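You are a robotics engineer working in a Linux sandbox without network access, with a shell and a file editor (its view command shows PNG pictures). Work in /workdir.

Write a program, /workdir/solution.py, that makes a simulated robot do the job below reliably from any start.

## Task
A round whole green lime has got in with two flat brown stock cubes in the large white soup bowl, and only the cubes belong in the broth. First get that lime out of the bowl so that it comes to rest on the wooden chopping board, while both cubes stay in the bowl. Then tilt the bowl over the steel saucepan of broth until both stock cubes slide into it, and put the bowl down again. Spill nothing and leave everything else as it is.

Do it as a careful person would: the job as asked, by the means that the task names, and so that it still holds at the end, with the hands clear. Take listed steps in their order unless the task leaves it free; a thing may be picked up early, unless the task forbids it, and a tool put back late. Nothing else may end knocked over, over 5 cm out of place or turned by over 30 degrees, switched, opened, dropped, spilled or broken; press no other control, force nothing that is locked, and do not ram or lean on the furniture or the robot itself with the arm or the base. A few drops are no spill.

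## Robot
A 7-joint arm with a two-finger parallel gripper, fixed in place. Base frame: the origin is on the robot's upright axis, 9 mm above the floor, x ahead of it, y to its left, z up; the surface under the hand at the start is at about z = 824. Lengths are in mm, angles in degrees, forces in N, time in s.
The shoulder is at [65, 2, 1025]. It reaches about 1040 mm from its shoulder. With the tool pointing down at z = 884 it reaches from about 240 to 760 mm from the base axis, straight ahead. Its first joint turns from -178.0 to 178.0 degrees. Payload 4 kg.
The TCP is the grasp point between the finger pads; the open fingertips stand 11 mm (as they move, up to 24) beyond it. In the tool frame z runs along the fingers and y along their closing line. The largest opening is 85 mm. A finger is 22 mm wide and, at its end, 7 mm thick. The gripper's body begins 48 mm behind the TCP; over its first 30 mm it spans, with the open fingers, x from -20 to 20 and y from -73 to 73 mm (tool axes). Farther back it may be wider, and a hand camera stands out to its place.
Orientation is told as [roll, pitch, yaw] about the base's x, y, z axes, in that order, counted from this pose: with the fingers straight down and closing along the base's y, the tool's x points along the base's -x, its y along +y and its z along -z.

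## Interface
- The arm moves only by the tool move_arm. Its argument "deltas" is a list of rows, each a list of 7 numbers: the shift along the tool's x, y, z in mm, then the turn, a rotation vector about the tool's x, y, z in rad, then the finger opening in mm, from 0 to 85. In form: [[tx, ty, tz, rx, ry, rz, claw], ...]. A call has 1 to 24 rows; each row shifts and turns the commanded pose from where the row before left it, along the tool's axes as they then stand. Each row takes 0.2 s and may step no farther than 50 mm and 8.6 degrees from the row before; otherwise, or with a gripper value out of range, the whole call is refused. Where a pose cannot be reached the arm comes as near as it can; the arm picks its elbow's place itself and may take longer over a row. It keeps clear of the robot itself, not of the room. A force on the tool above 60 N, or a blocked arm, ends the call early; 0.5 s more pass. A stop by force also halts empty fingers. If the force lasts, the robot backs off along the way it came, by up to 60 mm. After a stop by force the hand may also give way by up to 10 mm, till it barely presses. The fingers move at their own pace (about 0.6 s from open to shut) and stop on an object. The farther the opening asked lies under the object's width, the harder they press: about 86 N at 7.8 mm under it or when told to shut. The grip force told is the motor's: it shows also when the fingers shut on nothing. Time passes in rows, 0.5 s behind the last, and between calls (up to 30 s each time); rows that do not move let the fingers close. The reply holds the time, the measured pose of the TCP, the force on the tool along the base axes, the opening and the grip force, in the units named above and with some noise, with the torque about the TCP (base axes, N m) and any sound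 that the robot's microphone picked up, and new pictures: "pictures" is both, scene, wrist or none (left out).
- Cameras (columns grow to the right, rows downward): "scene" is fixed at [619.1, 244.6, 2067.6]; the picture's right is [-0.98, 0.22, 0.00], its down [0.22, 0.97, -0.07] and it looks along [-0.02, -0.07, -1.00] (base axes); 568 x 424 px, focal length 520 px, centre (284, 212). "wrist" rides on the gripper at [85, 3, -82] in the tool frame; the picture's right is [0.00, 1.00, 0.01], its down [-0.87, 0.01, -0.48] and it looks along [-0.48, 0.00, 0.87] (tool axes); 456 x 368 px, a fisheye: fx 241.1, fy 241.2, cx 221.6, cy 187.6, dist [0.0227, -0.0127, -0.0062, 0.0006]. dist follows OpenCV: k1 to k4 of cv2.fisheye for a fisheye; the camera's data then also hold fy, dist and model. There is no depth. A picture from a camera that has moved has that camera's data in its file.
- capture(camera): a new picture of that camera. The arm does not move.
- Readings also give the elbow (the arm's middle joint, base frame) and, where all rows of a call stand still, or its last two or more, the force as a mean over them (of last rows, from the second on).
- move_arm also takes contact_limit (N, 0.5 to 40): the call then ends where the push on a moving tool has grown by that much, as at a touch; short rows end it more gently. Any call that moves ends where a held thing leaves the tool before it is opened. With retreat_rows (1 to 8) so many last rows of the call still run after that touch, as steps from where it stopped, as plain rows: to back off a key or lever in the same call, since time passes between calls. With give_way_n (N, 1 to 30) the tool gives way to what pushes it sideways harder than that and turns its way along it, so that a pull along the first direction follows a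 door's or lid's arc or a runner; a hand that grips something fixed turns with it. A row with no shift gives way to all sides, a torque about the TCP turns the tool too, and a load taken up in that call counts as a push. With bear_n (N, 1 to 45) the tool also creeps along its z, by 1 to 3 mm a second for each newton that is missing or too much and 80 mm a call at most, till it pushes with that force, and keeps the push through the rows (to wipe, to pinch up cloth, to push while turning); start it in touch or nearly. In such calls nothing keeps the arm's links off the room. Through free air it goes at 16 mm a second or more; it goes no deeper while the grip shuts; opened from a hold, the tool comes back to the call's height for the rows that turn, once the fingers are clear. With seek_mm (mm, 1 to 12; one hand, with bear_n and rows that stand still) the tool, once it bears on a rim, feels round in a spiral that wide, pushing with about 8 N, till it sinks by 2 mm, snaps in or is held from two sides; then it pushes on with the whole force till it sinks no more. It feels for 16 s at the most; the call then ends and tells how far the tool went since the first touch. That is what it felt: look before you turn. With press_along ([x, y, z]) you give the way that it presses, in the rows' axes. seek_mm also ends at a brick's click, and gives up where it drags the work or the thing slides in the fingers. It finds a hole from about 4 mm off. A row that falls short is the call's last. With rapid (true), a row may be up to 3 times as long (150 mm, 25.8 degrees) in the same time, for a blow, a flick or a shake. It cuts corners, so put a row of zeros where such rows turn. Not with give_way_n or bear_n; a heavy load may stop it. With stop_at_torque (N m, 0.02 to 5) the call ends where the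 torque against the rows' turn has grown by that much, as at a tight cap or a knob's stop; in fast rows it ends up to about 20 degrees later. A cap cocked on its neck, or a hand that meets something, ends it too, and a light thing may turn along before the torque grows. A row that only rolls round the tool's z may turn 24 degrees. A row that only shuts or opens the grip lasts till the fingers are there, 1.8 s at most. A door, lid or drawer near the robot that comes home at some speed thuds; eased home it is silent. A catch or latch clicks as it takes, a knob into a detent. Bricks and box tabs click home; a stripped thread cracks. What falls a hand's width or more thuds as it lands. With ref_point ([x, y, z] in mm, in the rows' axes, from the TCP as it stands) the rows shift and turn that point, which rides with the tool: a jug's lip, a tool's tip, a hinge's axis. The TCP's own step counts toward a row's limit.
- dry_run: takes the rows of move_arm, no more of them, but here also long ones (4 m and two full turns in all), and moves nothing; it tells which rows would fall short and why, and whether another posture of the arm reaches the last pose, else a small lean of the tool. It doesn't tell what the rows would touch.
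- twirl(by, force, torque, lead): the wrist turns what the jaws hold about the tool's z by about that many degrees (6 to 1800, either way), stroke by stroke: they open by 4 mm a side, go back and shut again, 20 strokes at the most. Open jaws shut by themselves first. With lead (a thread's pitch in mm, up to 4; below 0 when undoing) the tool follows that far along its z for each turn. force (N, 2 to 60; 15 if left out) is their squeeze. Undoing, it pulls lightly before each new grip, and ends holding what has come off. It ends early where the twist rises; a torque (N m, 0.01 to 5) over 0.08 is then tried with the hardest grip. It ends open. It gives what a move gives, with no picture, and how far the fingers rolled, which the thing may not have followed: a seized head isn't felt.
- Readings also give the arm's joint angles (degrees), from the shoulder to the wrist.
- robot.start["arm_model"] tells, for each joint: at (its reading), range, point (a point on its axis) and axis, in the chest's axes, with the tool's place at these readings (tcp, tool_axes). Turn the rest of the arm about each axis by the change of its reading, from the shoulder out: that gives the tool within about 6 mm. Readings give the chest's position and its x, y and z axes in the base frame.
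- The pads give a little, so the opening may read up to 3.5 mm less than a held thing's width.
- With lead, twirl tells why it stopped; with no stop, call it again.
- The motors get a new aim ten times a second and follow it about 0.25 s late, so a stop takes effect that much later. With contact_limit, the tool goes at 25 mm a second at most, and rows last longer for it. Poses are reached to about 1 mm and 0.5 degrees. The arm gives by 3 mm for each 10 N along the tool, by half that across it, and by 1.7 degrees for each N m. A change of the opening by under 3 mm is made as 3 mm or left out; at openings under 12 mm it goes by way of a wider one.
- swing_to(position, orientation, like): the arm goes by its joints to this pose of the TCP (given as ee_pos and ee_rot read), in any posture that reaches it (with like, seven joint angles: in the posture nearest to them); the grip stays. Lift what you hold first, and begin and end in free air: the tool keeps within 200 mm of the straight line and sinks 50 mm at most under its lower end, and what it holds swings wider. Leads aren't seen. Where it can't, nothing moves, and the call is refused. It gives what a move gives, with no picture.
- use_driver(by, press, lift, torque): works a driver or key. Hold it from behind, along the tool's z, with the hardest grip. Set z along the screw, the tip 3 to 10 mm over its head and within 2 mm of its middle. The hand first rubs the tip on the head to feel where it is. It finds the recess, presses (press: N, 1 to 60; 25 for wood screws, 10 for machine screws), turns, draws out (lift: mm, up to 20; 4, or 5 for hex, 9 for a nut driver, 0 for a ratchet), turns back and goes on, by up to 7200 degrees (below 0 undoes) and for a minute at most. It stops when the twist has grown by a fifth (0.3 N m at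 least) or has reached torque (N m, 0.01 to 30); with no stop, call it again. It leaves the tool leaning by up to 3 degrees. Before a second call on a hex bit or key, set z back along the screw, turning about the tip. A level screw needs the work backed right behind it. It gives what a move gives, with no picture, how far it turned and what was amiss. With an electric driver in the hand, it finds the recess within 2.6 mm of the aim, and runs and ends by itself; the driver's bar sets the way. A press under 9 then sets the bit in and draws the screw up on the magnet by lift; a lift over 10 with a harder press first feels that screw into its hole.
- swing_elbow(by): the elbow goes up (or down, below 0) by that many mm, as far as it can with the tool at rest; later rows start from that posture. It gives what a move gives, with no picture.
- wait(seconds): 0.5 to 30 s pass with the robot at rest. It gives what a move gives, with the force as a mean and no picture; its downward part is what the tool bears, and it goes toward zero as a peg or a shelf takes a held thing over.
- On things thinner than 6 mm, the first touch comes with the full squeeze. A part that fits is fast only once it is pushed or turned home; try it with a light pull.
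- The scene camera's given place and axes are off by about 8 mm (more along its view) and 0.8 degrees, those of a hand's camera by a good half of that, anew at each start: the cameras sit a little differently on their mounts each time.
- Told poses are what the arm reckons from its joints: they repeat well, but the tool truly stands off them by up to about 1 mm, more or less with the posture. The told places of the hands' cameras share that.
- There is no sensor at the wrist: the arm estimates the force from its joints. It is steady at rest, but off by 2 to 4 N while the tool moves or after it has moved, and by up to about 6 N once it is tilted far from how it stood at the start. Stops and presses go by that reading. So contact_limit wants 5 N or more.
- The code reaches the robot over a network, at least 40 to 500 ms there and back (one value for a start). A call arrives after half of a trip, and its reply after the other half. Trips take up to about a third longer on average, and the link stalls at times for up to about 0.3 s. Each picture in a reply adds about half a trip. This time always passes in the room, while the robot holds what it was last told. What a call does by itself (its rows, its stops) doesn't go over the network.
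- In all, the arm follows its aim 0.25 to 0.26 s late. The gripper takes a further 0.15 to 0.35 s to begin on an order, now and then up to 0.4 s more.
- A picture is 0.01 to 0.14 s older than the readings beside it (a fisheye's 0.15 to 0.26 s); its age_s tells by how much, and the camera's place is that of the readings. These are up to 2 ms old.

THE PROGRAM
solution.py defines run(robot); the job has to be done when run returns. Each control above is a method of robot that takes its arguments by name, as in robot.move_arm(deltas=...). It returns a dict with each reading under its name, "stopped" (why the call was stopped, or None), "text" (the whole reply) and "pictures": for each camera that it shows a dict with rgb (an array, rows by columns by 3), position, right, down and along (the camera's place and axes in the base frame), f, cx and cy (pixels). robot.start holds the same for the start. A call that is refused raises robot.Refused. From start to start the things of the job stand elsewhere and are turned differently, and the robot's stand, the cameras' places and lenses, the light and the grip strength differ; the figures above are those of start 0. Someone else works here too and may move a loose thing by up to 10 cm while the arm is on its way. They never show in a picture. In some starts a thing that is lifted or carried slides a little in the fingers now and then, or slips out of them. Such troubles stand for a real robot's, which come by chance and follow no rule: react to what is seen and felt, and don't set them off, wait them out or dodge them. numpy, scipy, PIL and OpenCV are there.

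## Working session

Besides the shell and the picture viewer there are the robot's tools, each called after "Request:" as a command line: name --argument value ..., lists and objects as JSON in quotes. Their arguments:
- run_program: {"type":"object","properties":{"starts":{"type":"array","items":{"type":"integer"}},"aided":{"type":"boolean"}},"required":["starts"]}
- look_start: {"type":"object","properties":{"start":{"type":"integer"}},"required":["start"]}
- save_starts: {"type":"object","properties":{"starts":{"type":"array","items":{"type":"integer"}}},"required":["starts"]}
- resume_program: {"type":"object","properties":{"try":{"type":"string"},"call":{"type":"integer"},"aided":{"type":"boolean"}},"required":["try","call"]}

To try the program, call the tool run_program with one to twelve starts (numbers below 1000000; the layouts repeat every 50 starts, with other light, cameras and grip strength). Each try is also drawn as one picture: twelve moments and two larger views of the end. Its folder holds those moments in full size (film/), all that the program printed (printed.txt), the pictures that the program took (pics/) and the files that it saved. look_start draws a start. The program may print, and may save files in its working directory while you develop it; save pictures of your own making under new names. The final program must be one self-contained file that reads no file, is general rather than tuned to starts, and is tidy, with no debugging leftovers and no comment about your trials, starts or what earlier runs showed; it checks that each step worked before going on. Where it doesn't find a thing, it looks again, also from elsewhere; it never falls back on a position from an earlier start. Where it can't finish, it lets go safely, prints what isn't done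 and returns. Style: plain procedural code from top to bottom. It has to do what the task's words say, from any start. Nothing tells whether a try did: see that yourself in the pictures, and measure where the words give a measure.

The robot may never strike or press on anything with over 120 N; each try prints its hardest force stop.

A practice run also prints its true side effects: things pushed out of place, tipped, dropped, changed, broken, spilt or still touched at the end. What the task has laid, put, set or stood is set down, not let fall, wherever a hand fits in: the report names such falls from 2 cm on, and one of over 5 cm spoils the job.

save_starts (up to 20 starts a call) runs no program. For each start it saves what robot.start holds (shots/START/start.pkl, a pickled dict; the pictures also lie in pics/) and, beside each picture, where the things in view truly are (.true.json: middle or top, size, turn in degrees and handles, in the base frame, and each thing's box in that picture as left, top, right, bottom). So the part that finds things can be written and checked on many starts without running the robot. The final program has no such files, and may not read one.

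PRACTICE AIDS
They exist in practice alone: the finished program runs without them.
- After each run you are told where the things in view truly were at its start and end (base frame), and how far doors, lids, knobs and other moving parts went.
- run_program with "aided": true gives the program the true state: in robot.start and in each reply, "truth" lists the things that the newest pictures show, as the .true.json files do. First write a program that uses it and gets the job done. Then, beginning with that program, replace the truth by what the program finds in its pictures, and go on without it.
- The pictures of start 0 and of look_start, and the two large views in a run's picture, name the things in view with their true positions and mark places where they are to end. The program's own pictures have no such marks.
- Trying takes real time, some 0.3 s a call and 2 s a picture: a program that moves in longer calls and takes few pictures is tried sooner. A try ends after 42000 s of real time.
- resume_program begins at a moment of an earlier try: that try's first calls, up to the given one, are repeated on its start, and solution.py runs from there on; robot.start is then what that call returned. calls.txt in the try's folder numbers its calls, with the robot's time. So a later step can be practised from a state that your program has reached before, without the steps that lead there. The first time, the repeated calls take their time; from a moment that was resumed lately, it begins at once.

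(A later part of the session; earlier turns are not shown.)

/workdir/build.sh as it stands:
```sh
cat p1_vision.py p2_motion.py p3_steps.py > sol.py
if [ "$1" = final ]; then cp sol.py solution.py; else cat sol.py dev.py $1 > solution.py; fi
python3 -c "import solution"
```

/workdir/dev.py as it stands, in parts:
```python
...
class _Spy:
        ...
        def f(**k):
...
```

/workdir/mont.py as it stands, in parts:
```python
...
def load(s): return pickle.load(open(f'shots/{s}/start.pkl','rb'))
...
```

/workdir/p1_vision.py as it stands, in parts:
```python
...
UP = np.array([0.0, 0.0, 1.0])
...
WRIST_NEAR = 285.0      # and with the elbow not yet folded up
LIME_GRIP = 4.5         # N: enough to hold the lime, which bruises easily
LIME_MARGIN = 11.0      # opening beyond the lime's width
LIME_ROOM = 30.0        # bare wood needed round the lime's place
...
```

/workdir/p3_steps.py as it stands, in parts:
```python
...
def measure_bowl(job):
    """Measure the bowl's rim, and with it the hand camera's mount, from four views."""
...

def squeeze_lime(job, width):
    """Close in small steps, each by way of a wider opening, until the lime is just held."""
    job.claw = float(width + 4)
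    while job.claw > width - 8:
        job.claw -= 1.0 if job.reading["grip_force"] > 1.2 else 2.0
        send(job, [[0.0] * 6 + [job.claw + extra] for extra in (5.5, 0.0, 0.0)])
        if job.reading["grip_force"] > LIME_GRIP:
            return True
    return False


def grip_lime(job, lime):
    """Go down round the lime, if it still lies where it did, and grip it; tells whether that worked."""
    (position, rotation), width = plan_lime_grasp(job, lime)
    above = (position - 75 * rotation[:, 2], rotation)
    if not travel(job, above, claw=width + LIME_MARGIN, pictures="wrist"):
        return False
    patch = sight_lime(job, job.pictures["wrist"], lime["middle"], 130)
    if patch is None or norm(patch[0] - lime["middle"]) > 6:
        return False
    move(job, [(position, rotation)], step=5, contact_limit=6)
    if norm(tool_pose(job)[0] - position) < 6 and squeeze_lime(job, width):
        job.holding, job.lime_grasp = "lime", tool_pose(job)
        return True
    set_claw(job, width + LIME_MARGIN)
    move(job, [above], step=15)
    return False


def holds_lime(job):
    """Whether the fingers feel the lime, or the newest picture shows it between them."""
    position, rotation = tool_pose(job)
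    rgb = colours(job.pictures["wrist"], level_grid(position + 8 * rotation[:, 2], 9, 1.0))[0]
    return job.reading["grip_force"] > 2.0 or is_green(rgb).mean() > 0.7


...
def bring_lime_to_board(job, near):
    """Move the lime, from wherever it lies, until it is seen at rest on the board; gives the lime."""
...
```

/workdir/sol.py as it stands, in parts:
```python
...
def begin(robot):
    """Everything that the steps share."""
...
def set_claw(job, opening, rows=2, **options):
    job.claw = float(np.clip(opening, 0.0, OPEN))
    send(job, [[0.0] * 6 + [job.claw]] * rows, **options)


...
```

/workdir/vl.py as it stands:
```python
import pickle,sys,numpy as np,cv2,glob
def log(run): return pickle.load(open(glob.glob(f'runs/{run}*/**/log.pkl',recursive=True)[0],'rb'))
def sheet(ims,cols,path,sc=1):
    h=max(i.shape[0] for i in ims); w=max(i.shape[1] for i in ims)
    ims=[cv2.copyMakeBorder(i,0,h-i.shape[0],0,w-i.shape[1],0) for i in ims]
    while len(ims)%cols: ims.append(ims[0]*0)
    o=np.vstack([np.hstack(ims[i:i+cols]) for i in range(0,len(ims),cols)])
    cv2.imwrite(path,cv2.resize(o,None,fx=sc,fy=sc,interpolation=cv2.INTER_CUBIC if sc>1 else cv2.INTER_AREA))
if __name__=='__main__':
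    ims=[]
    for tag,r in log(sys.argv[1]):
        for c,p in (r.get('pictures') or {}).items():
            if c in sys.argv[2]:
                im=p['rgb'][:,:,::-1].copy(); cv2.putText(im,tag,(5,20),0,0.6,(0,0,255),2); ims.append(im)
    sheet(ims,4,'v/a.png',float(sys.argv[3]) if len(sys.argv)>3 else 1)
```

Request:
resume_program --try "026_start5" --call 14

```text
start 5: the program ran to its end; ended at 82 s after 16 calls; force stops 0; side effects: whole lime broken; the hand isn't clear of whole lime; picture: runs/031_start5/film.png
truly, at the start (base frame, mm): lime middle [358.0, 124.0, 872.0], turned -86.0 degrees; chopping board top [634.0, 60.0, 854.0], turned -80.0 degrees; soup bowl middle [358.0, 145.0, 865.0], turned -89.0 degrees; saucepan middle [496.0, 409.0, 887.0], turned 155.0 degrees; stock cube middle [374.0, 145.0, 847.0], turned -89.0 degrees; stock cube middle [342.0, 145.0, 847.0], turned -89.0 degrees; spring onion middle [511.0, 109.0, 862.0], turned -80.0 degrees; spring onion middle [551.0, 98.0, 862.0], turned -80.0 degrees; teaspoon middle [556.0, 204.0, 861.0], turned 1.0 degrees; four zone key middle [266.0, 398.0, 838.0], slid to -0.0 (shut 0.0, open 1.0)
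truly, at the end (base frame, mm): lime middle [359.0, 131.0, 865.0], turned -83.0 degrees; chopping board top [634.0, 60.0, 854.0], turned -80.0 degrees; soup bowl middle [362.0, 144.0, 865.0], turned -91.0 degrees; saucepan middle [496.0, 409.0, 887.0], turned 155.0 degrees; stock cube middle [381.0, 148.0, 848.0], turned -80.0 degrees; stock cube middle [342.0, 147.0, 847.0], turned -100.0 degrees; spring onion middle [511.0, 109.0, 862.0], turned -80.0 degrees; top utensil unit drawer middle [417.0, 70.0, 722.0], slid to 0.0 (shut 0.0, open 439.0); spring onion middle [551.0, 98.0, 862.0], turned -80.0 degrees; teaspoon middle [556.0, 204.0, 861.0], turned 1.0 degrees; ginger piece middle [610.0, 142.0, 866.0], turned -80.0 degrees; spring onion leaf middle [589.0, 6.0, 858.0], turned to 0.0 degrees (shut -70.0, open 70.0); spring onion leaf middle [595.0, 14.0, 857.0], turned to -0.0 degrees (shut -70.0, open 70.0); lemongrass stalk middle [451.0, -143.0, 838.0], turned -12.0 degrees; oak chopping board middle [634.0, 60.0, 844.0], turned -80.0 degrees; spring onion leaf middle [628.0, 31.0, 858.0], turned to 0.0 degrees (shut -70.0, open 70.0)
truly, parts that move: four zone key slides from 0 (shut) to 1 (open) mm: -0 at the start, -0 to -0 on the way, -0 at the end; top utensil unit drawer slides from 0 (shut) to 439 (open) mm: 0 at the start, 0 to 0 on the way, 0 at the end; spring onion leaf turns from -70 (shut) to 70 (open) degrees: 0 at the start, 0 to 0 on the way, 0 at the end; spring onion leaf turns from -70 (shut) to 70 (open) degrees: -0 at the start, -0 to -0 on the way, -0 at the end; spring onion leaf turns from -70 (shut) to 70 (open) degrees: 0 at the start, 0 to 0 on the way, 0 at the end
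{'by': -6, 'force': 4, 'lead': -0.5} 5.7 [358.2, 123.5, 882.0] [0.1, -0.1, -86.5] 35.6 0.0 None strokes: 1
{'by': 6, 'force': 4} 5.5 [358.3, 123.8, 881.8] [0.1, -0.1, -92.6] 32.0 0.0 None strokes: 1
{'by': 6, 'force': 4, 'lead': -0.5} 5.5 [358.5, 123.3, 882.0] [0.0, -0.1, -98.5] 32.0 0.0 None strokes: 1
{'by': -20, 'force': 4, 'lead': -2} 5.7 [358.7, 123.2, 882.3] [0.3, -0.2, -78.5] 32.0 0.3 None strokes: 1
{'by': 20, 'force': 4, 'lead': -2} 5.7 [358.9, 123.2, 882.9] [0.3, -0.1, -98.3] 32.0 0.2 None strokes: 1
47 47.2 0.0
46.5 47.2 0.0
46 45.9 0.4
```

```bash
cd /workdir && cat > x4.py <<'EOF'

def _run(robot):
    from collections import Counter
    def G(*a,shift=0.0):
        return robot.move_arm(deltas=[[shift*(-1)**i,0,0,0,0,0,x] for i,x in enumerate(a)])
    def S(name,f,n):
        out=[]
        for i in range(n):
            r=f(); out.append((r['width'],r['grip_force'],bool(r['stopped'])))
        print(name,' '.join('%.1f/%.1f%s x%d'%(w,np.mean([o[1] for o in out if (o[0],o[2])==(w,s)]),'!'*s,k) for (w,s),k in Counter((o[0],o[2]) for o in out).items()))
    for c in (46.6,46.2,45.9):
        S('close %.1f'%c,lambda:(G(c+5),G(c))[1],25)
    G(52); r=G(44.5); print(r['width'],r['grip_force'])
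    S('hold',lambda:G(*[44.5]*10),25)
    S('hold moving',lambda:G(*[44.5]*10,shift=1.1),15)
EOF
sh build.sh x4.py
```

```text
(no output)
```

Request:
resume_program --try "026_start5" --call 14

```text
start 5: the program ran to its end; ended at 368 s after 192 calls; force stops 0; side effects: whole lime broken; the hand isn't clear of whole lime; picture: runs/032_start5/film.png
truly, at the start (base frame, mm): lime middle [358.0, 124.0, 872.0], turned -86.0 degrees; chopping board top [634.0, 60.0, 854.0], turned -80.0 degrees; soup bowl middle [358.0, 145.0, 865.0], turned -89.0 degrees; saucepan middle [496.0, 409.0, 887.0], turned 155.0 degrees; stock cube middle [374.0, 145.0, 847.0], turned -89.0 degrees; stock cube middle [342.0, 145.0, 847.0], turned -89.0 degrees; spring onion middle [511.0, 109.0, 862.0], turned -80.0 degrees; spring onion middle [551.0, 98.0, 862.0], turned -80.0 degrees; teaspoon middle [556.0, 204.0, 861.0], turned 1.0 degrees; four zone key middle [266.0, 398.0, 838.0], slid to -0.0 (shut 0.0, open 1.0)
truly, at the end (base frame, mm): lime middle [358.0, 128.0, 868.0], turned -85.0 degrees; chopping board top [634.0, 60.0, 854.0], turned -80.0 degrees; soup bowl middle [358.0, 145.0, 865.0], turned -89.0 degrees; saucepan middle [496.0, 409.0, 887.0], turned 155.0 degrees; stock cube middle [372.0, 154.0, 847.0], turned -97.0 degrees; stock cube middle [343.0, 154.0, 847.0], turned -81.0 degrees; spring onion middle [511.0, 109.0, 862.0], turned -80.0 degrees; top utensil unit drawer middle [417.0, 70.0, 722.0], slid to 0.0 (shut 0.0, open 439.0); spring onion middle [551.0, 98.0, 862.0], turned -80.0 degrees; teaspoon middle [556.0, 204.0, 861.0], turned 1.0 degrees; ginger piece middle [610.0, 142.0, 866.0], turned -80.0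 degrees; spring onion leaf middle [589.0, 6.0, 858.0], turned to 0.0 degrees (shut -70.0, open 70.0); spring onion leaf middle [595.0, 14.0, 857.0], turned to -0.0 degrees (shut -70.0, open 70.0); lemongrass stalk middle [451.0, -143.0, 838.0], turned -12.0 degrees; oak chopping board middle [634.0, 60.0, 844.0], turned -80.0 degrees; spring onion leaf middle [628.0, 31.0, 858.0], turned to 0.0 degrees (shut -70.0, open 70.0)
truly, parts that move: four zone key slides from 0 (shut) to 1 (open) mm: -0 at the start, -0 to -0 on the way, -0 at the end; top utensil unit drawer slides from 0 (shut) to 439 (open) mm: 0 at the start, 0 to 0 on the way, 0 at the end; spring onion leaf turns from -70 (shut) to 70 (open) degrees: 0 at the start, 0 to 0 on the way, 0 at the end; spring onion leaf turns from -70 (shut) to 70 (open) degrees: -0 at the start, -0 to -0 on the way, -0 at the end; spring onion leaf turns from -70 (shut) to 70 (open) degrees: 0 at the start, 0 to 0 on the way, 0 at the end
close 46.6 47.2/0.6 x17 46.9/1.5 x8
close 46.2 46.9/1.5 x17 47.2/0.8 x3 46.5/2.7 x5
close 45.9 46.9/1.9 x11 46.5/3.0 x14
44.9 0.0
hold 44.9/0.1 x25
hold moving 44.9/0.1 x15
```

```bash
cd /workdir && python3 - <<'EOF'
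s=open('p3_steps.py').read()
a=s.index('def squeeze_lime'); b=s.index('def grip_lime')
s=s[:a]+'''def squeeze_lime(job, width):
    """Close in fine steps, each by way of a wider opening, until the lime is just held.

    Asked for more than about a millimetre under the lime's width, the jaws may bruise it.
    """
    opening = width + 3.5
    while opening > width - 6:
        set_claw(job, opening, rows=1)
        force = job.reading["grip_force"]
        if force > LIME_GRIP:
            return True
        set_claw(job, opening + 4.5, rows=1)
        opening -= 0.25 if force > LIME_TOUCH else 0.5
    return False


'''+s[b:]
s=s.replace('return job.reading["grip_force"] > 2.0 or is_green','return job.reading["grip_force"] > LIME_GRIP or is_green')
open('p3_steps.py','w').write(s)
s=open('p1_vision.py').read()
s=s.replace('''LIME_GRIP = 4.5         # N: enough to hold the lime, which bruises easily
''','''LIME_TOUCH = 0.8        # N: the fingers have met the lime
LIME_GRIP = 2.1         # N: enough to hold it
''')
open('p1_vision.py','w').write(s)
EOF
cat > x6.py <<'EOF'

LIME_GRIP=1.05
def _run(robot):
    job = begin(robot)
    measure_bowl(job)
    bring_lime_to_board(job, job.bowl[:3] - 0.4 * job.bowl[3] * UP)
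EOF
sh build.sh x6.py
cat > sq.py <<'EOF'
from vl import *
import os,re
for pre in sys.argv[1:]:
  for d in sorted(glob.glob(f'runs/{pre}*')):
    n=os.path.basename(d); L=pickle.load(open(d+'/log.pkl','rb'))
    tr=open(d+'/trace.txt').read()
    out=[];k=0
    for tag,r in L:
        T=[t for t in r.get('truth',[]) if t['name']=='lime']
        rel='(%.0f)'%(T[0]['centre'][2]-r['ee_pos'][2]) if T and 'ee_pos' in r else ''
        if 'squeeze' in tag:
            k+=1
            if k%2: out.append('%.1f/%.1f%s'%(r['width'],r['grip_force'],'!' if r['stopped'] else '')+(rel if r['grip_force']>1 else ''))
        elif 'carry_lime' in tag and 'width' in r: out.append('c%.1f/%.1f'%(r['width'],r['grip_force'])+rel+('!' if r['stopped'] else ''))
        elif 'grip_lime' in tag and not r.get('pictures'): out.append('[%.1f]'%(r['width']-11));k=0
    print(n,re.findall(r'measure_lime -> .*rad=([\d.]+)',tr),' '.join(out))
EOF
```

```text
(no output)
```

Request:
run_program --starts '[5,17,12,56,54,58]' --aided true

```text
start 5: the program ran to its end; ended at 69 s after 30 calls; force stops 0; side effects: none; picture: runs/033_start5/film.png
truly, at the start (base frame, mm): lime middle [358.0, 124.0, 872.0], turned -86.0 degrees; chopping board top [634.0, 60.0, 854.0], turned -80.0 degrees; soup bowl middle [358.0, 145.0, 865.0], turned -89.0 degrees; saucepan middle [496.0, 409.0, 887.0], turned 155.0 degrees; stock cube middle [374.0, 145.0, 847.0], turned -89.0 degrees; stock cube middle [342.0, 145.0, 847.0], turned -89.0 degrees; spring onion middle [511.0, 109.0, 862.0], turned -80.0 degrees; spring onion middle [551.0, 98.0, 862.0], turned -80.0 degrees; teaspoon middle [556.0, 204.0, 861.0], turned 1.0 degrees; four zone key middle [266.0, 398.0,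 838.0], slid to -0.0 (shut 0.0, open 1.0)
truly, at the end (base frame, mm): lime middle [727.0, -49.0, 877.0], turned -90.0 degrees; chopping board top [634.0, 60.0, 854.0], turned -80.0 degrees; soup bowl middle [358.0, 145.0, 865.0], turned -89.0 degrees; saucepan middle [496.0, 409.0, 887.0], turned 155.0 degrees; stock cube middle [374.0, 146.0, 847.0], turned -90.0 degrees; stock cube middle [342.0, 146.0, 847.0], turned -89.0 degrees; garlic clove middle [715.0, -234.0, 847.0], turned -69.0 degrees; spring onion leaf middle [631.0, 5.0, 863.0], turned to 0.0 degrees (shut -70.0, open 70.0); lime half middle [734.0, 82.0, 895.0], turned -80.0 degrees; spring onion leaf middle [616.0, -2.0, 862.0], turned to 0.0 degrees (shut -70.0, open 70.0); spring onion leaf middle [621.0, 5.0, 857.0], turned to 0.0 degrees (shut -70.0, open 70.0); glass citrus juicer middle [729.0, 76.0, 878.0], turned 141.0 degrees; spring onion leaf middle [628.0, 31.0, 858.0], turned to 0.0 degrees (shut -70.0, open 70.0); side plate middle [691.0, -253.0, 843.0], turned -89.0 degrees; garlic clove middle [666.0, -251.0, 847.0], turned -124.0 degrees; garlic clove middle [703.0, -268.0, 847.0], turned 41.0 degrees
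truly, parts that move: four zone key slides from 0 (shut) to 1 (open) mm: -0 at the start, -0 to -0 on the way, -0 at the end; spring onion leaf turns from -70 (shut) to 70 (open) degrees: 0 at the start, 0 to 0 on the way, 0 at the end; spring onion leaf turns from -70 (shut) to 70 (open) degrees: -0 at the start, -0 to -0 on the way, -0 at the end; spring onion leaf turns from -70 (shut) to 70 (open) degrees: -0 at the start, -0 to -0 on the way, 0 at the end; spring onion leaf turns from -70 (shut) to 70 (open) degrees: 0 at the start, 0 to 0 on the way, 0 at the end; spring onion leaf turns from -70 (shut) to 70 (open) degrees: -0 at the start, -0 to -0 on the way, 0 at the end; spring onion leaf turns from -70 (shut) to 70 (open) degrees: -0 at the start, -0 to -0 on the way, 0 at the end; top utensil unit drawer slides from 0 (shut) to 439 (open) mm: 0 at the start, 0 to 0 on the way, 0 at the end

start 17: the program ran to its end; ended at 62 s after 34 calls; force stops 0; side effects: none; picture: runs/033_start17/film.png
truly, at the start (base frame, mm): lime middle [376.0, 123.0, 871.0], turned -92.0 degrees; chopping board top [644.0, 45.0, 861.0], turned -90.0 degrees; soup bowl middle [375.0, 141.0, 872.0], turned -91.0 degrees; saucepan middle [606.0, 523.0, 894.0], turned 81.0 degrees; stock cube middle [391.0, 149.0, 853.0], turned -96.0 degrees; stock cube middle [360.0, 150.0, 853.0], turned -86.0 degrees; spring onion middle [530.0, 117.0, 868.0], turned -90.0 degrees; four zone key middle [292.0, 402.0, 845.0], slid to -0.0 (shut 0.0, open 1.0)
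truly, at the end (base frame, mm): lime middle [712.0, -76.0, 881.0], turned -95.0 degrees; chopping board top [644.0, 45.0, 861.0], turned -90.0 degrees; soup bowl middle [375.0, 141.0, 872.0], turned -91.0 degrees; saucepan middle [606.0, 523.0, 894.0], turned 81.0 degrees; stock cube middle [391.0, 150.0, 853.0], turned -96.0 degrees; stock cube middle [360.0, 150.0, 853.0], turned -86.0 degrees; garlic clove middle [723.0, -256.0, 853.0], turned -71.0 degrees; lime half middle [748.0, 48.0, 901.0], turned -91.0 degrees; spring onion leaf middle [631.0, -9.0, 870.0], turned to 0.0 degrees (shut -70.0, open 70.0); glass citrus juicer middle [741.0, 43.0, 884.0], turned 131.0 degrees; spring onion leaf middle [614.0, -13.0, 868.0], turned to -0.0 degrees (shut -70.0, open 70.0); spring onion leaf middle [621.0, -7.0, 863.0], turned to 0.0 degrees (shut -70.0, open 70.0); garlic clove middle [673.0, -272.0, 853.0], turned -126.0 degrees; side plate middle [698.0, -275.0, 849.0], turned -91.0 degrees; spring onion leaf middle [632.0, 17.0, 864.0], turned to 0.0 degrees (shut -70.0, open 70.0); garlic clove middle [710.0, -290.0, 853.0], turned 39.0 degrees
truly, parts that move: four zone key slides from 0 (shut) to 1 (open) mm: -0 at the start, -0 to -0 on the way, -0 at the end; spring onion leaf turns from -70 (shut) to 70 (open) degrees: 0 at the start, 0 to 0 on the way, 0 at the end; spring onion leaf turns from -70 (shut) to 70 (open) degrees: 0 at the start, 0 to 0 on the way, 0 at the end; spring onion leaf turns from -70 (shut) to 70 (open) degrees: -0.1 at the start, -0.1 to -0 on the way, -0 at the end; spring onion leaf turns from -70 (shut) to 70 (open) degrees: 0.1 at the start, 0 to 0.1 on the way, 0 at the end; spring onion leaf turns from -70 (shut) to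 70 (open) degrees: -0.1 at the start, -0.1 to -0 on the way, 0 at the end; spring onion leaf turns from -70 (shut) to 70 (open) degrees: -0.1 at the start, -0.1 to -0 on the way, 0 at the end; three zone key slides from 0 (shut) to 1 (open) mm: -0 at the start, -0 to -0 on the way, -0 at the end

start 12: the program ran to its end; ended at 77 s after 33 calls; force stops 0; side effects: none; picture: runs/033_start12/film.png
truly, at the start (base frame, mm): lime middle [394.0, 134.0, 904.0], turned -90.0 degrees; chopping board top [679.0, 57.0, 888.0], turned -73.0 degrees; soup bowl middle [394.0, 156.0, 899.0], turned -91.0 degrees; saucepan middle [610.0, 556.0, 922.0], turned 82.0 degrees; stock cube middle [412.0, 160.0, 880.0], turned -92.0 degrees; stock cube middle [377.0, 160.0, 880.0], turned -88.0 degrees; lemongrass stalk middle [507.0, -145.0, 872.0], turned -36.0 degrees; pressed lime half middle [470.0, -293.0, 882.0], turned -21.0 degrees; lemongrass stalk middle [548.0, -237.0, 872.0], turned -10.0 degrees; spring onion middle [548.0, 92.0, 896.0], turned -73.0 degrees
truly, at the end (base frame, mm): lime middle [646.0, -102.0, 910.0], turned -95.0 degrees; chopping board top [679.0, 57.0, 888.0], turned -73.0 degrees; soup bowl middle [394.0, 156.0, 899.0], turned -91.0 degrees; saucepan middle [610.0, 556.0, 922.0], turned 82.0 degrees; stock cube middle [412.0, 160.0, 880.0], turned -92.0 degrees; stock cube middle [377.0, 160.0, 880.0], turned -88.0 degrees; garlic clove middle [702.0, -260.0, 880.0], turned -126.0 degrees; garlic clove middle [753.0, -243.0, 881.0], turned -71.0 degrees; side plate middle [728.0, -262.0, 877.0], turned -91.0 degrees; spring onion leaf middle [668.0, -8.0, 896.0], turned to 0.0 degrees (shut -70.0,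 open 70.0); spring onion leaf middle [683.0, 0.0, 897.0], turned to 0.0 degrees (shut -70.0, open 70.0); garlic clove middle [740.0, -278.0, 881.0], turned 39.0 degrees; spring onion leaf middle [673.0, -1.0, 891.0], turned to 0.0 degrees (shut -70.0, open 70.0); spring onion leaf middle [639.0, -4.0, 892.0], turned to 0.0 degrees (shut -70.0, open 70.0); spring onion leaf middle [645.0, 5.0, 891.0], turned to 0.0 degrees (shut -70.0, open 70.0); spring onion leaf middle [676.0, 26.0, 892.0], turned to 0.0 degrees (shut -70.0, open 70.0)
truly, parts that move: spring onion leaf turns from -70 (shut) to 70 (open) degrees: 0 at the start, 0 to 0 on the way, 0 at the end; spring onion leaf turns from -70 (shut) to 70 (open) degrees: 0 at the start, 0 to 0 on the way, 0 at the end; spring onion leaf turns from -70 (shut) to 70 (open) degrees: 0 at the start, 0 to 0 on the way, 0 at the end; spring onion leaf turns from -70 (shut) to 70 (open) degrees: -0 at the start, -0 to -0 on the way, 0 at the end; spring onion leaf turns from -70 (shut) to 70 (open) degrees: 0 at the start, 0 to 0 on the way, 0 at the end; four zone key slides from 0 (shut) to 1 (open) mm: -0 at the start, -0 to -0 on the way, -0 at the end; three zone key slides from 0 (shut) to 1 (open) mm: -0 at the start, -0 to -0 on the way, -0 at the end; spring onion leaf turns from -70 (shut) to 70 (open) degrees: 0 at the start, 0 to 0 on the way, 0 at the end

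start 56: the program ran to its end; ended at 65 s after 34 calls; force stops 0; side effects: none; picture: runs/033_start56/film.png
truly, at the start (base frame, mm): lime middle [352.0, 50.0, 916.0], turned -95.0 degrees; chopping board top [614.0, -53.0, 895.0], turned -86.0 degrees; soup bowl middle [352.0, 50.0, 907.0], turned -95.0 degrees; saucepan middle [548.0, 399.0, 930.0], turned 72.0 degrees; stock cube middle [336.0, 52.0, 888.0], turned -95.0 degrees; spring onion middle [493.0, 13.0, 903.0], turned -86.0 degrees; spring onion middle [533.0, -3.0, 903.0], turned -87.0 degrees; teaspoon middle [551.0, 105.0, 902.0], turned -6.0 degrees; ginger piece middle [599.0, 35.0, 907.0], turned -86.0 degrees; spring onion leaf middle [560.0, -103.0, 900.0], turned to 0.0 degrees (shut -70.0, open 70.0); spring onion leaf middle [568.0, -95.0, 899.0], turned to 0.0 degrees (shut -70.0, open 70.0); spring onion leaf middle [604.0, -82.0, 899.0], turned to 0.0 degrees (shut -70.0, open 70.0); spring onion leaf middle [587.0, -114.0, 904.0], turned to -0.1 degrees (shut -70.0, open 70.0); four zone key middle [281.0, 321.0, 879.0], slid to -0.0 (shut 0.0, open 1.0); small sauce bowl middle [671.0, 60.0, 913.0], turned -86.0 degrees
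truly, at the end (base frame, mm): lime middle [694.0, -185.0, 919.0], turned -102.0 degrees; chopping board top [614.0, -53.0, 895.0], turned -86.0 degrees; soup bowl middle [352.0, 50.0, 907.0], turned -95.0 degrees; saucepan middle [548.0, 399.0, 930.0], turned 72.0 degrees; spring onion leaf middle [604.0, -109.0, 905.0], turned to -0.0 degrees (shut -70.0, open 70.0); garlic clove middle [686.0, -376.0, 889.0], turned -75.0 degrees; spring onion leaf middle [587.0, -114.0, 904.0], turned to -0.0 degrees (shut -70.0, open 70.0); lime half middle [720.0, -42.0, 937.0], turned -87.0 degrees; spring onion leaf middle [594.0, -108.0, 898.0], turned to -0.0 degrees (shut -70.0, open 70.0); spring onion leaf middle [604.0, -82.0, 899.0], turned to -0.0 degrees (shut -70.0, open 70.0); garlic clove middle [633.0, -389.0, 887.0], turned -130.0 degrees; glass citrus juicer middle [714.0, -48.0, 920.0], turned 135.0 degrees; side plate middle [659.0, -393.0, 884.0], turned -95.0 degrees; spring onion leaf middle [560.0, -103.0, 900.0], turned to 0.0 degrees (shut -70.0, open 70.0); spring onion leaf middle [568.0, -95.0, 899.0], turned to 0.0 degrees (shut -70.0, open 70.0); garlic clove middle [670.0, -410.0, 888.0], turned 35.0 degrees
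truly, parts that move: spring onion leaf turns from -70 (shut) to 70 (open) degrees: 0 at the start, 0 to 0 on the way, 0 at the end; spring onion leaf turns from -70 (shut) to 70 (open) degrees: 0 at the start, 0 to 0 on the way, 0 at the end; spring onion leaf turns from -70 (shut) to 70 (open) degrees: 0 at the start, 0 to 0 on the way, -0 at the end; spring onion leaf turns from -70 (shut) to 70 (open) degrees: -0.1 at the start, -0.1 to -0 on the way, -0 at the end; four zone key slides from 0 (shut) to 1 (open) mm: -0 at the start, -0 to -0 on the way, -0 at the end; spring onion leaf turns from -70 (shut) to 70 (open) degrees: -0.1 at the start, -0.1 to -0 on the way, -0 at the end; spring onion leaf turns from -70 (shut) to 70 (open) degrees: -0.1 at the start, -0.1 to -0 on the way, -0 at the end; top utensil unit drawer slides from 0 (shut) to 456 (open) mm: 0 at the start, 0 to 0 on the way, 0 at the end

start 54: the program ran to its end; ended at 107 s after 57 calls; force stops 0; side effects: none; picture: runs/033_start54/film.png
truly, at the start (base frame, mm): lime middle [426.0, 117.0, 906.0], turned -91.0 degrees; chopping board top [711.0, 39.0, 887.0], turned -77.0 degrees; soup bowl middle [427.0, 139.0, 899.0], turned -91.0 degrees; saucepan middle [592.0, 507.0, 922.0], turned 140.0 degrees; stock cube middle [444.0, 141.0, 879.0], turned -91.0 degrees; stock cube middle [410.0, 142.0, 879.0], turned -90.0 degrees; four zone key middle [340.0, 404.0, 871.0], slid to -0.0 (shut 0.0, open 1.0); three zone key middle [341.0, 447.0, 871.0], slid to -0.0 (shut 0.0, open 1.0)
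truly, at the end (base frame, mm): lime middle [664.0, -126.0, 911.0], turned -97.0 degrees; chopping board top [711.0, 39.0, 887.0], turned -77.0 degrees; soup bowl middle [427.0, 139.0, 899.0], turned -91.0 degrees; saucepan middle [592.0, 507.0, 922.0], turned 140.0 degrees; stock cube middle [442.0, 150.0, 879.0], turned -108.0 degrees; stock cube middle [413.0, 149.0, 879.0], turned -63.0 degrees; garlic clove middle [735.0, -282.0, 880.0], turned -126.0 degrees; garlic clove middle [786.0, -265.0, 880.0], turned -71.0 degrees; side plate middle [761.0, -284.0, 876.0], turned -91.0 degrees; spring onion leaf middle [695.0, -26.0, 895.0], turned to -0.0 degrees (shut -70.0, open 70.0); spring onion leaf middle [711.0, -18.0, 897.0], turned to -0.0 degrees (shut -70.0, open 70.0); lemongrass stalk middle [588.0, -253.0, 871.0], turned 4.0 degrees; spring onion leaf middle [701.0, -19.0, 890.0], turned to -0.0 degrees (shut -70.0, open 70.0); spring onion leaf middle [667.0, -19.0, 891.0], turned to 0.0 degrees (shut -70.0, open 70.0); garlic clove middle [773.0, -300.0, 879.0], turned 39.0 degrees; spring onion leaf middle [673.0, -11.0, 890.0], turned to 0.0 degrees (shut -70.0, open 70.0)
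truly, parts that move: four zone key slides from 0 (shut) to 1 (open) mm: -0 at the start, -0 to -0 on the way, -0 at the end; three zone key slides from 0 (shut) to 1 (open) mm: -0 at the start, -0 to -0 on the way, -0 at the end; spring onion leaf turns from -70 (shut) to 70 (open) degrees: 0 at the start, 0 to 0 on the way, 0 at the end; spring onion leaf turns from -70 (shut) to 70 (open) degrees: 0 at the start, 0 to 0 on the way, 0 at the end; spring onion leaf turns from -70 (shut) to 70 (open) degrees: 0 at the start, 0 to 0 on the way, 0 at the end; spring onion leaf turns from -70 (shut) to 70 (open) degrees: -0.1 at the start, -0.1 to -0 on the way, -0 at the end; spring onion leaf turns from -70 (shut) to 70 (open) degrees: -0 at the start, -0 to -0 on the way, -0 at the end; spring onion leaf turns from -70 (shut) to 70 (open) degrees: -0 at the start, -0 to -0 on the way, -0 at the end

start 58: the program ran to its end; ended at 59 s after 31 calls; force stops 0; side effects: none; picture: runs/033_start58/film.png
truly, at the start (base frame, mm): lime middle [416.0, 141.0, 881.0], turned -89.0 degrees; chopping board top [693.0, 103.0, 867.0], turned -92.0 degrees; soup bowl middle [414.0, 162.0, 878.0], turned -87.0 degrees; saucepan middle [532.0, 514.0, 901.0], turned 148.0 degrees; stock cube middle [431.0, 168.0, 859.0], turned -90.0 degrees; stock cube middle [396.0, 165.0, 859.0], turned -87.0 degrees; four zone key middle [313.0, 415.0, 851.0], slid to -0.0 (shut 0.0, open 1.0); three zone key middle [311.0, 457.0, 851.0], slid to -0.0 (shut 0.0, open 1.0); two zone key middle [309.0, 499.0, 851.0], slid to -0.0 (shut 0.0, open 1.0); one zone key middle [307.0, 541.0, 851.0], slid to -0.0 (shut 0.0, open 1.0)
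truly, at the end (base frame, mm): lime middle [614.0, -35.0, 889.0], turned -91.0 degrees; chopping board top [693.0, 103.0, 867.0], turned -92.0 degrees; soup bowl middle [414.0, 162.0, 878.0], turned -87.0 degrees; saucepan middle [532.0, 514.0, 901.0], turned 148.0 degrees; stock cube middle [428.0, 174.0, 859.0], turned -104.0 degrees; stock cube middle [400.0, 173.0, 859.0], turned -70.0 degrees; spring onion leaf middle [662.0, 47.0, 875.0], turned to 0.0 degrees (shut -70.0, open 70.0); spring onion leaf middle [679.0, 50.0, 876.0], turned to 0.0 degrees (shut -70.0, open 70.0); spring onion leaf middle [669.0, 52.0, 870.0], turned to 0.0 degrees (shut -70.0, open 70.0); spring onion leaf middle [637.0, 60.0, 871.0], turned to 0.0 degrees (shut -70.0, open 70.0); spring onion leaf middle [645.0, 67.0, 870.0], turned to 0.0 degrees (shut -70.0, open 70.0); spring onion leaf middle [681.0, 76.0, 871.0], turned to 0.0 degrees (shut -70.0, open 70.0); lemongrass stalk middle [574.0, -179.0, 851.0], turned 34.0 degrees; garlic clove middle [740.0, -227.0, 859.0], turned -122.0 degrees; side plate middle [765.0, -228.0, 856.0], turned -87.0 degrees; lemongrass stalk middle [513.0, -144.0, 851.0], turned 9.0 degrees
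truly, parts that move: four zone key slides from 0 (shut) to 1 (open) mm: -0 at the start, -0 to -0 on the way, -0 at the end; three zone key slides from 0 (shut) to 1 (open) mm: -0 at the start, -0 to -0 on the way, -0 at the end; two zone key slides from 0 (shut) to 1 (open) mm: -0 at the start, -0 to -0 on the way, -0 at the end; one zone key slides from 0 (shut) to 1 (open) mm: -0 at the start, -0 to -0 on the way, -0 at the end; spring onion leaf turns from -70 (shut) to 70 (open) degrees: 0 at the start, 0 to 0 on the way, 0 at the end; spring onion leaf turns from -70 (shut) to 70 (open) degrees: 0 at the start, 0 to 0 on the way, 0 at the end; spring onion leaf turns from -70 (shut) to 70 (open) degrees: -0.1 at the start, -0.1 to -0.1 on the way, -0.1 at the end; spring onion leaf turns from -70 (shut) to 70 (open) degrees: -0.1 at the start, -0.1 to -0 on the way, 0 at the end
```

```bash
cd /workdir && python3 sq.py 033
```

```text
033_start12 ['21.85', '23.04'] [44.3] 47.1/0.0 47.1/0.0 46.4/0.1 46.4/0.0 45.6/0.9 45.6/0.9 45.2/2.9(-7) c45.2/3.4(-8)
033_start17 ['19.89', '20.44'] [40.3] 43.2/0.0 43.2/0.1 42.4/0.0 42.1/0.0 41.6/0.5 41.6/0.6 41.3/2.6(-12) c41.3/2.4(-12) c41.3/2.5(-12)
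033_start5 ['22.52', '23.33'] [45.4] 48.5/0.4 48.5/0.0 47.2/0.1 47.2/0.1 46.9/1.6(-9) c46.9/1.3(-9) c46.9/1.8(-10)
033_start54 ['23.64', '24.47', '24.60'] [47.0] 51.2/0.1 50.0/0.1 50.0/0.0 49.1/0.0 49.1/0.1 48.8/1.4(-11) c48.8/1.0(-11) [49.4] 52.4/0.1 52.4/0.0 51.2/0.1 51.2/0.1 50.3/0.0 50.3/0.0 49.1/0.0 49.1/0.1 48.8/1.6(-3) c48.8/1.1(-3)
033_start56 ['22.56', '23.29'] [45.0] 49.3/0.0 48.3/0.1 47.2/0.0 47.2/0.1 46.7/1.0 46.7/0.4 46.7/1.3(-4) c46.7/0.8(-4) c46.7/1.2(-4)
033_start58 ['20.72', '21.31'] [41.0] 45.1/0.4 44.4/0.1 44.4/0.1 43.6/0.3 43.6/0.5 42.8/1.7(-10) c42.8/1.5(-10)
```

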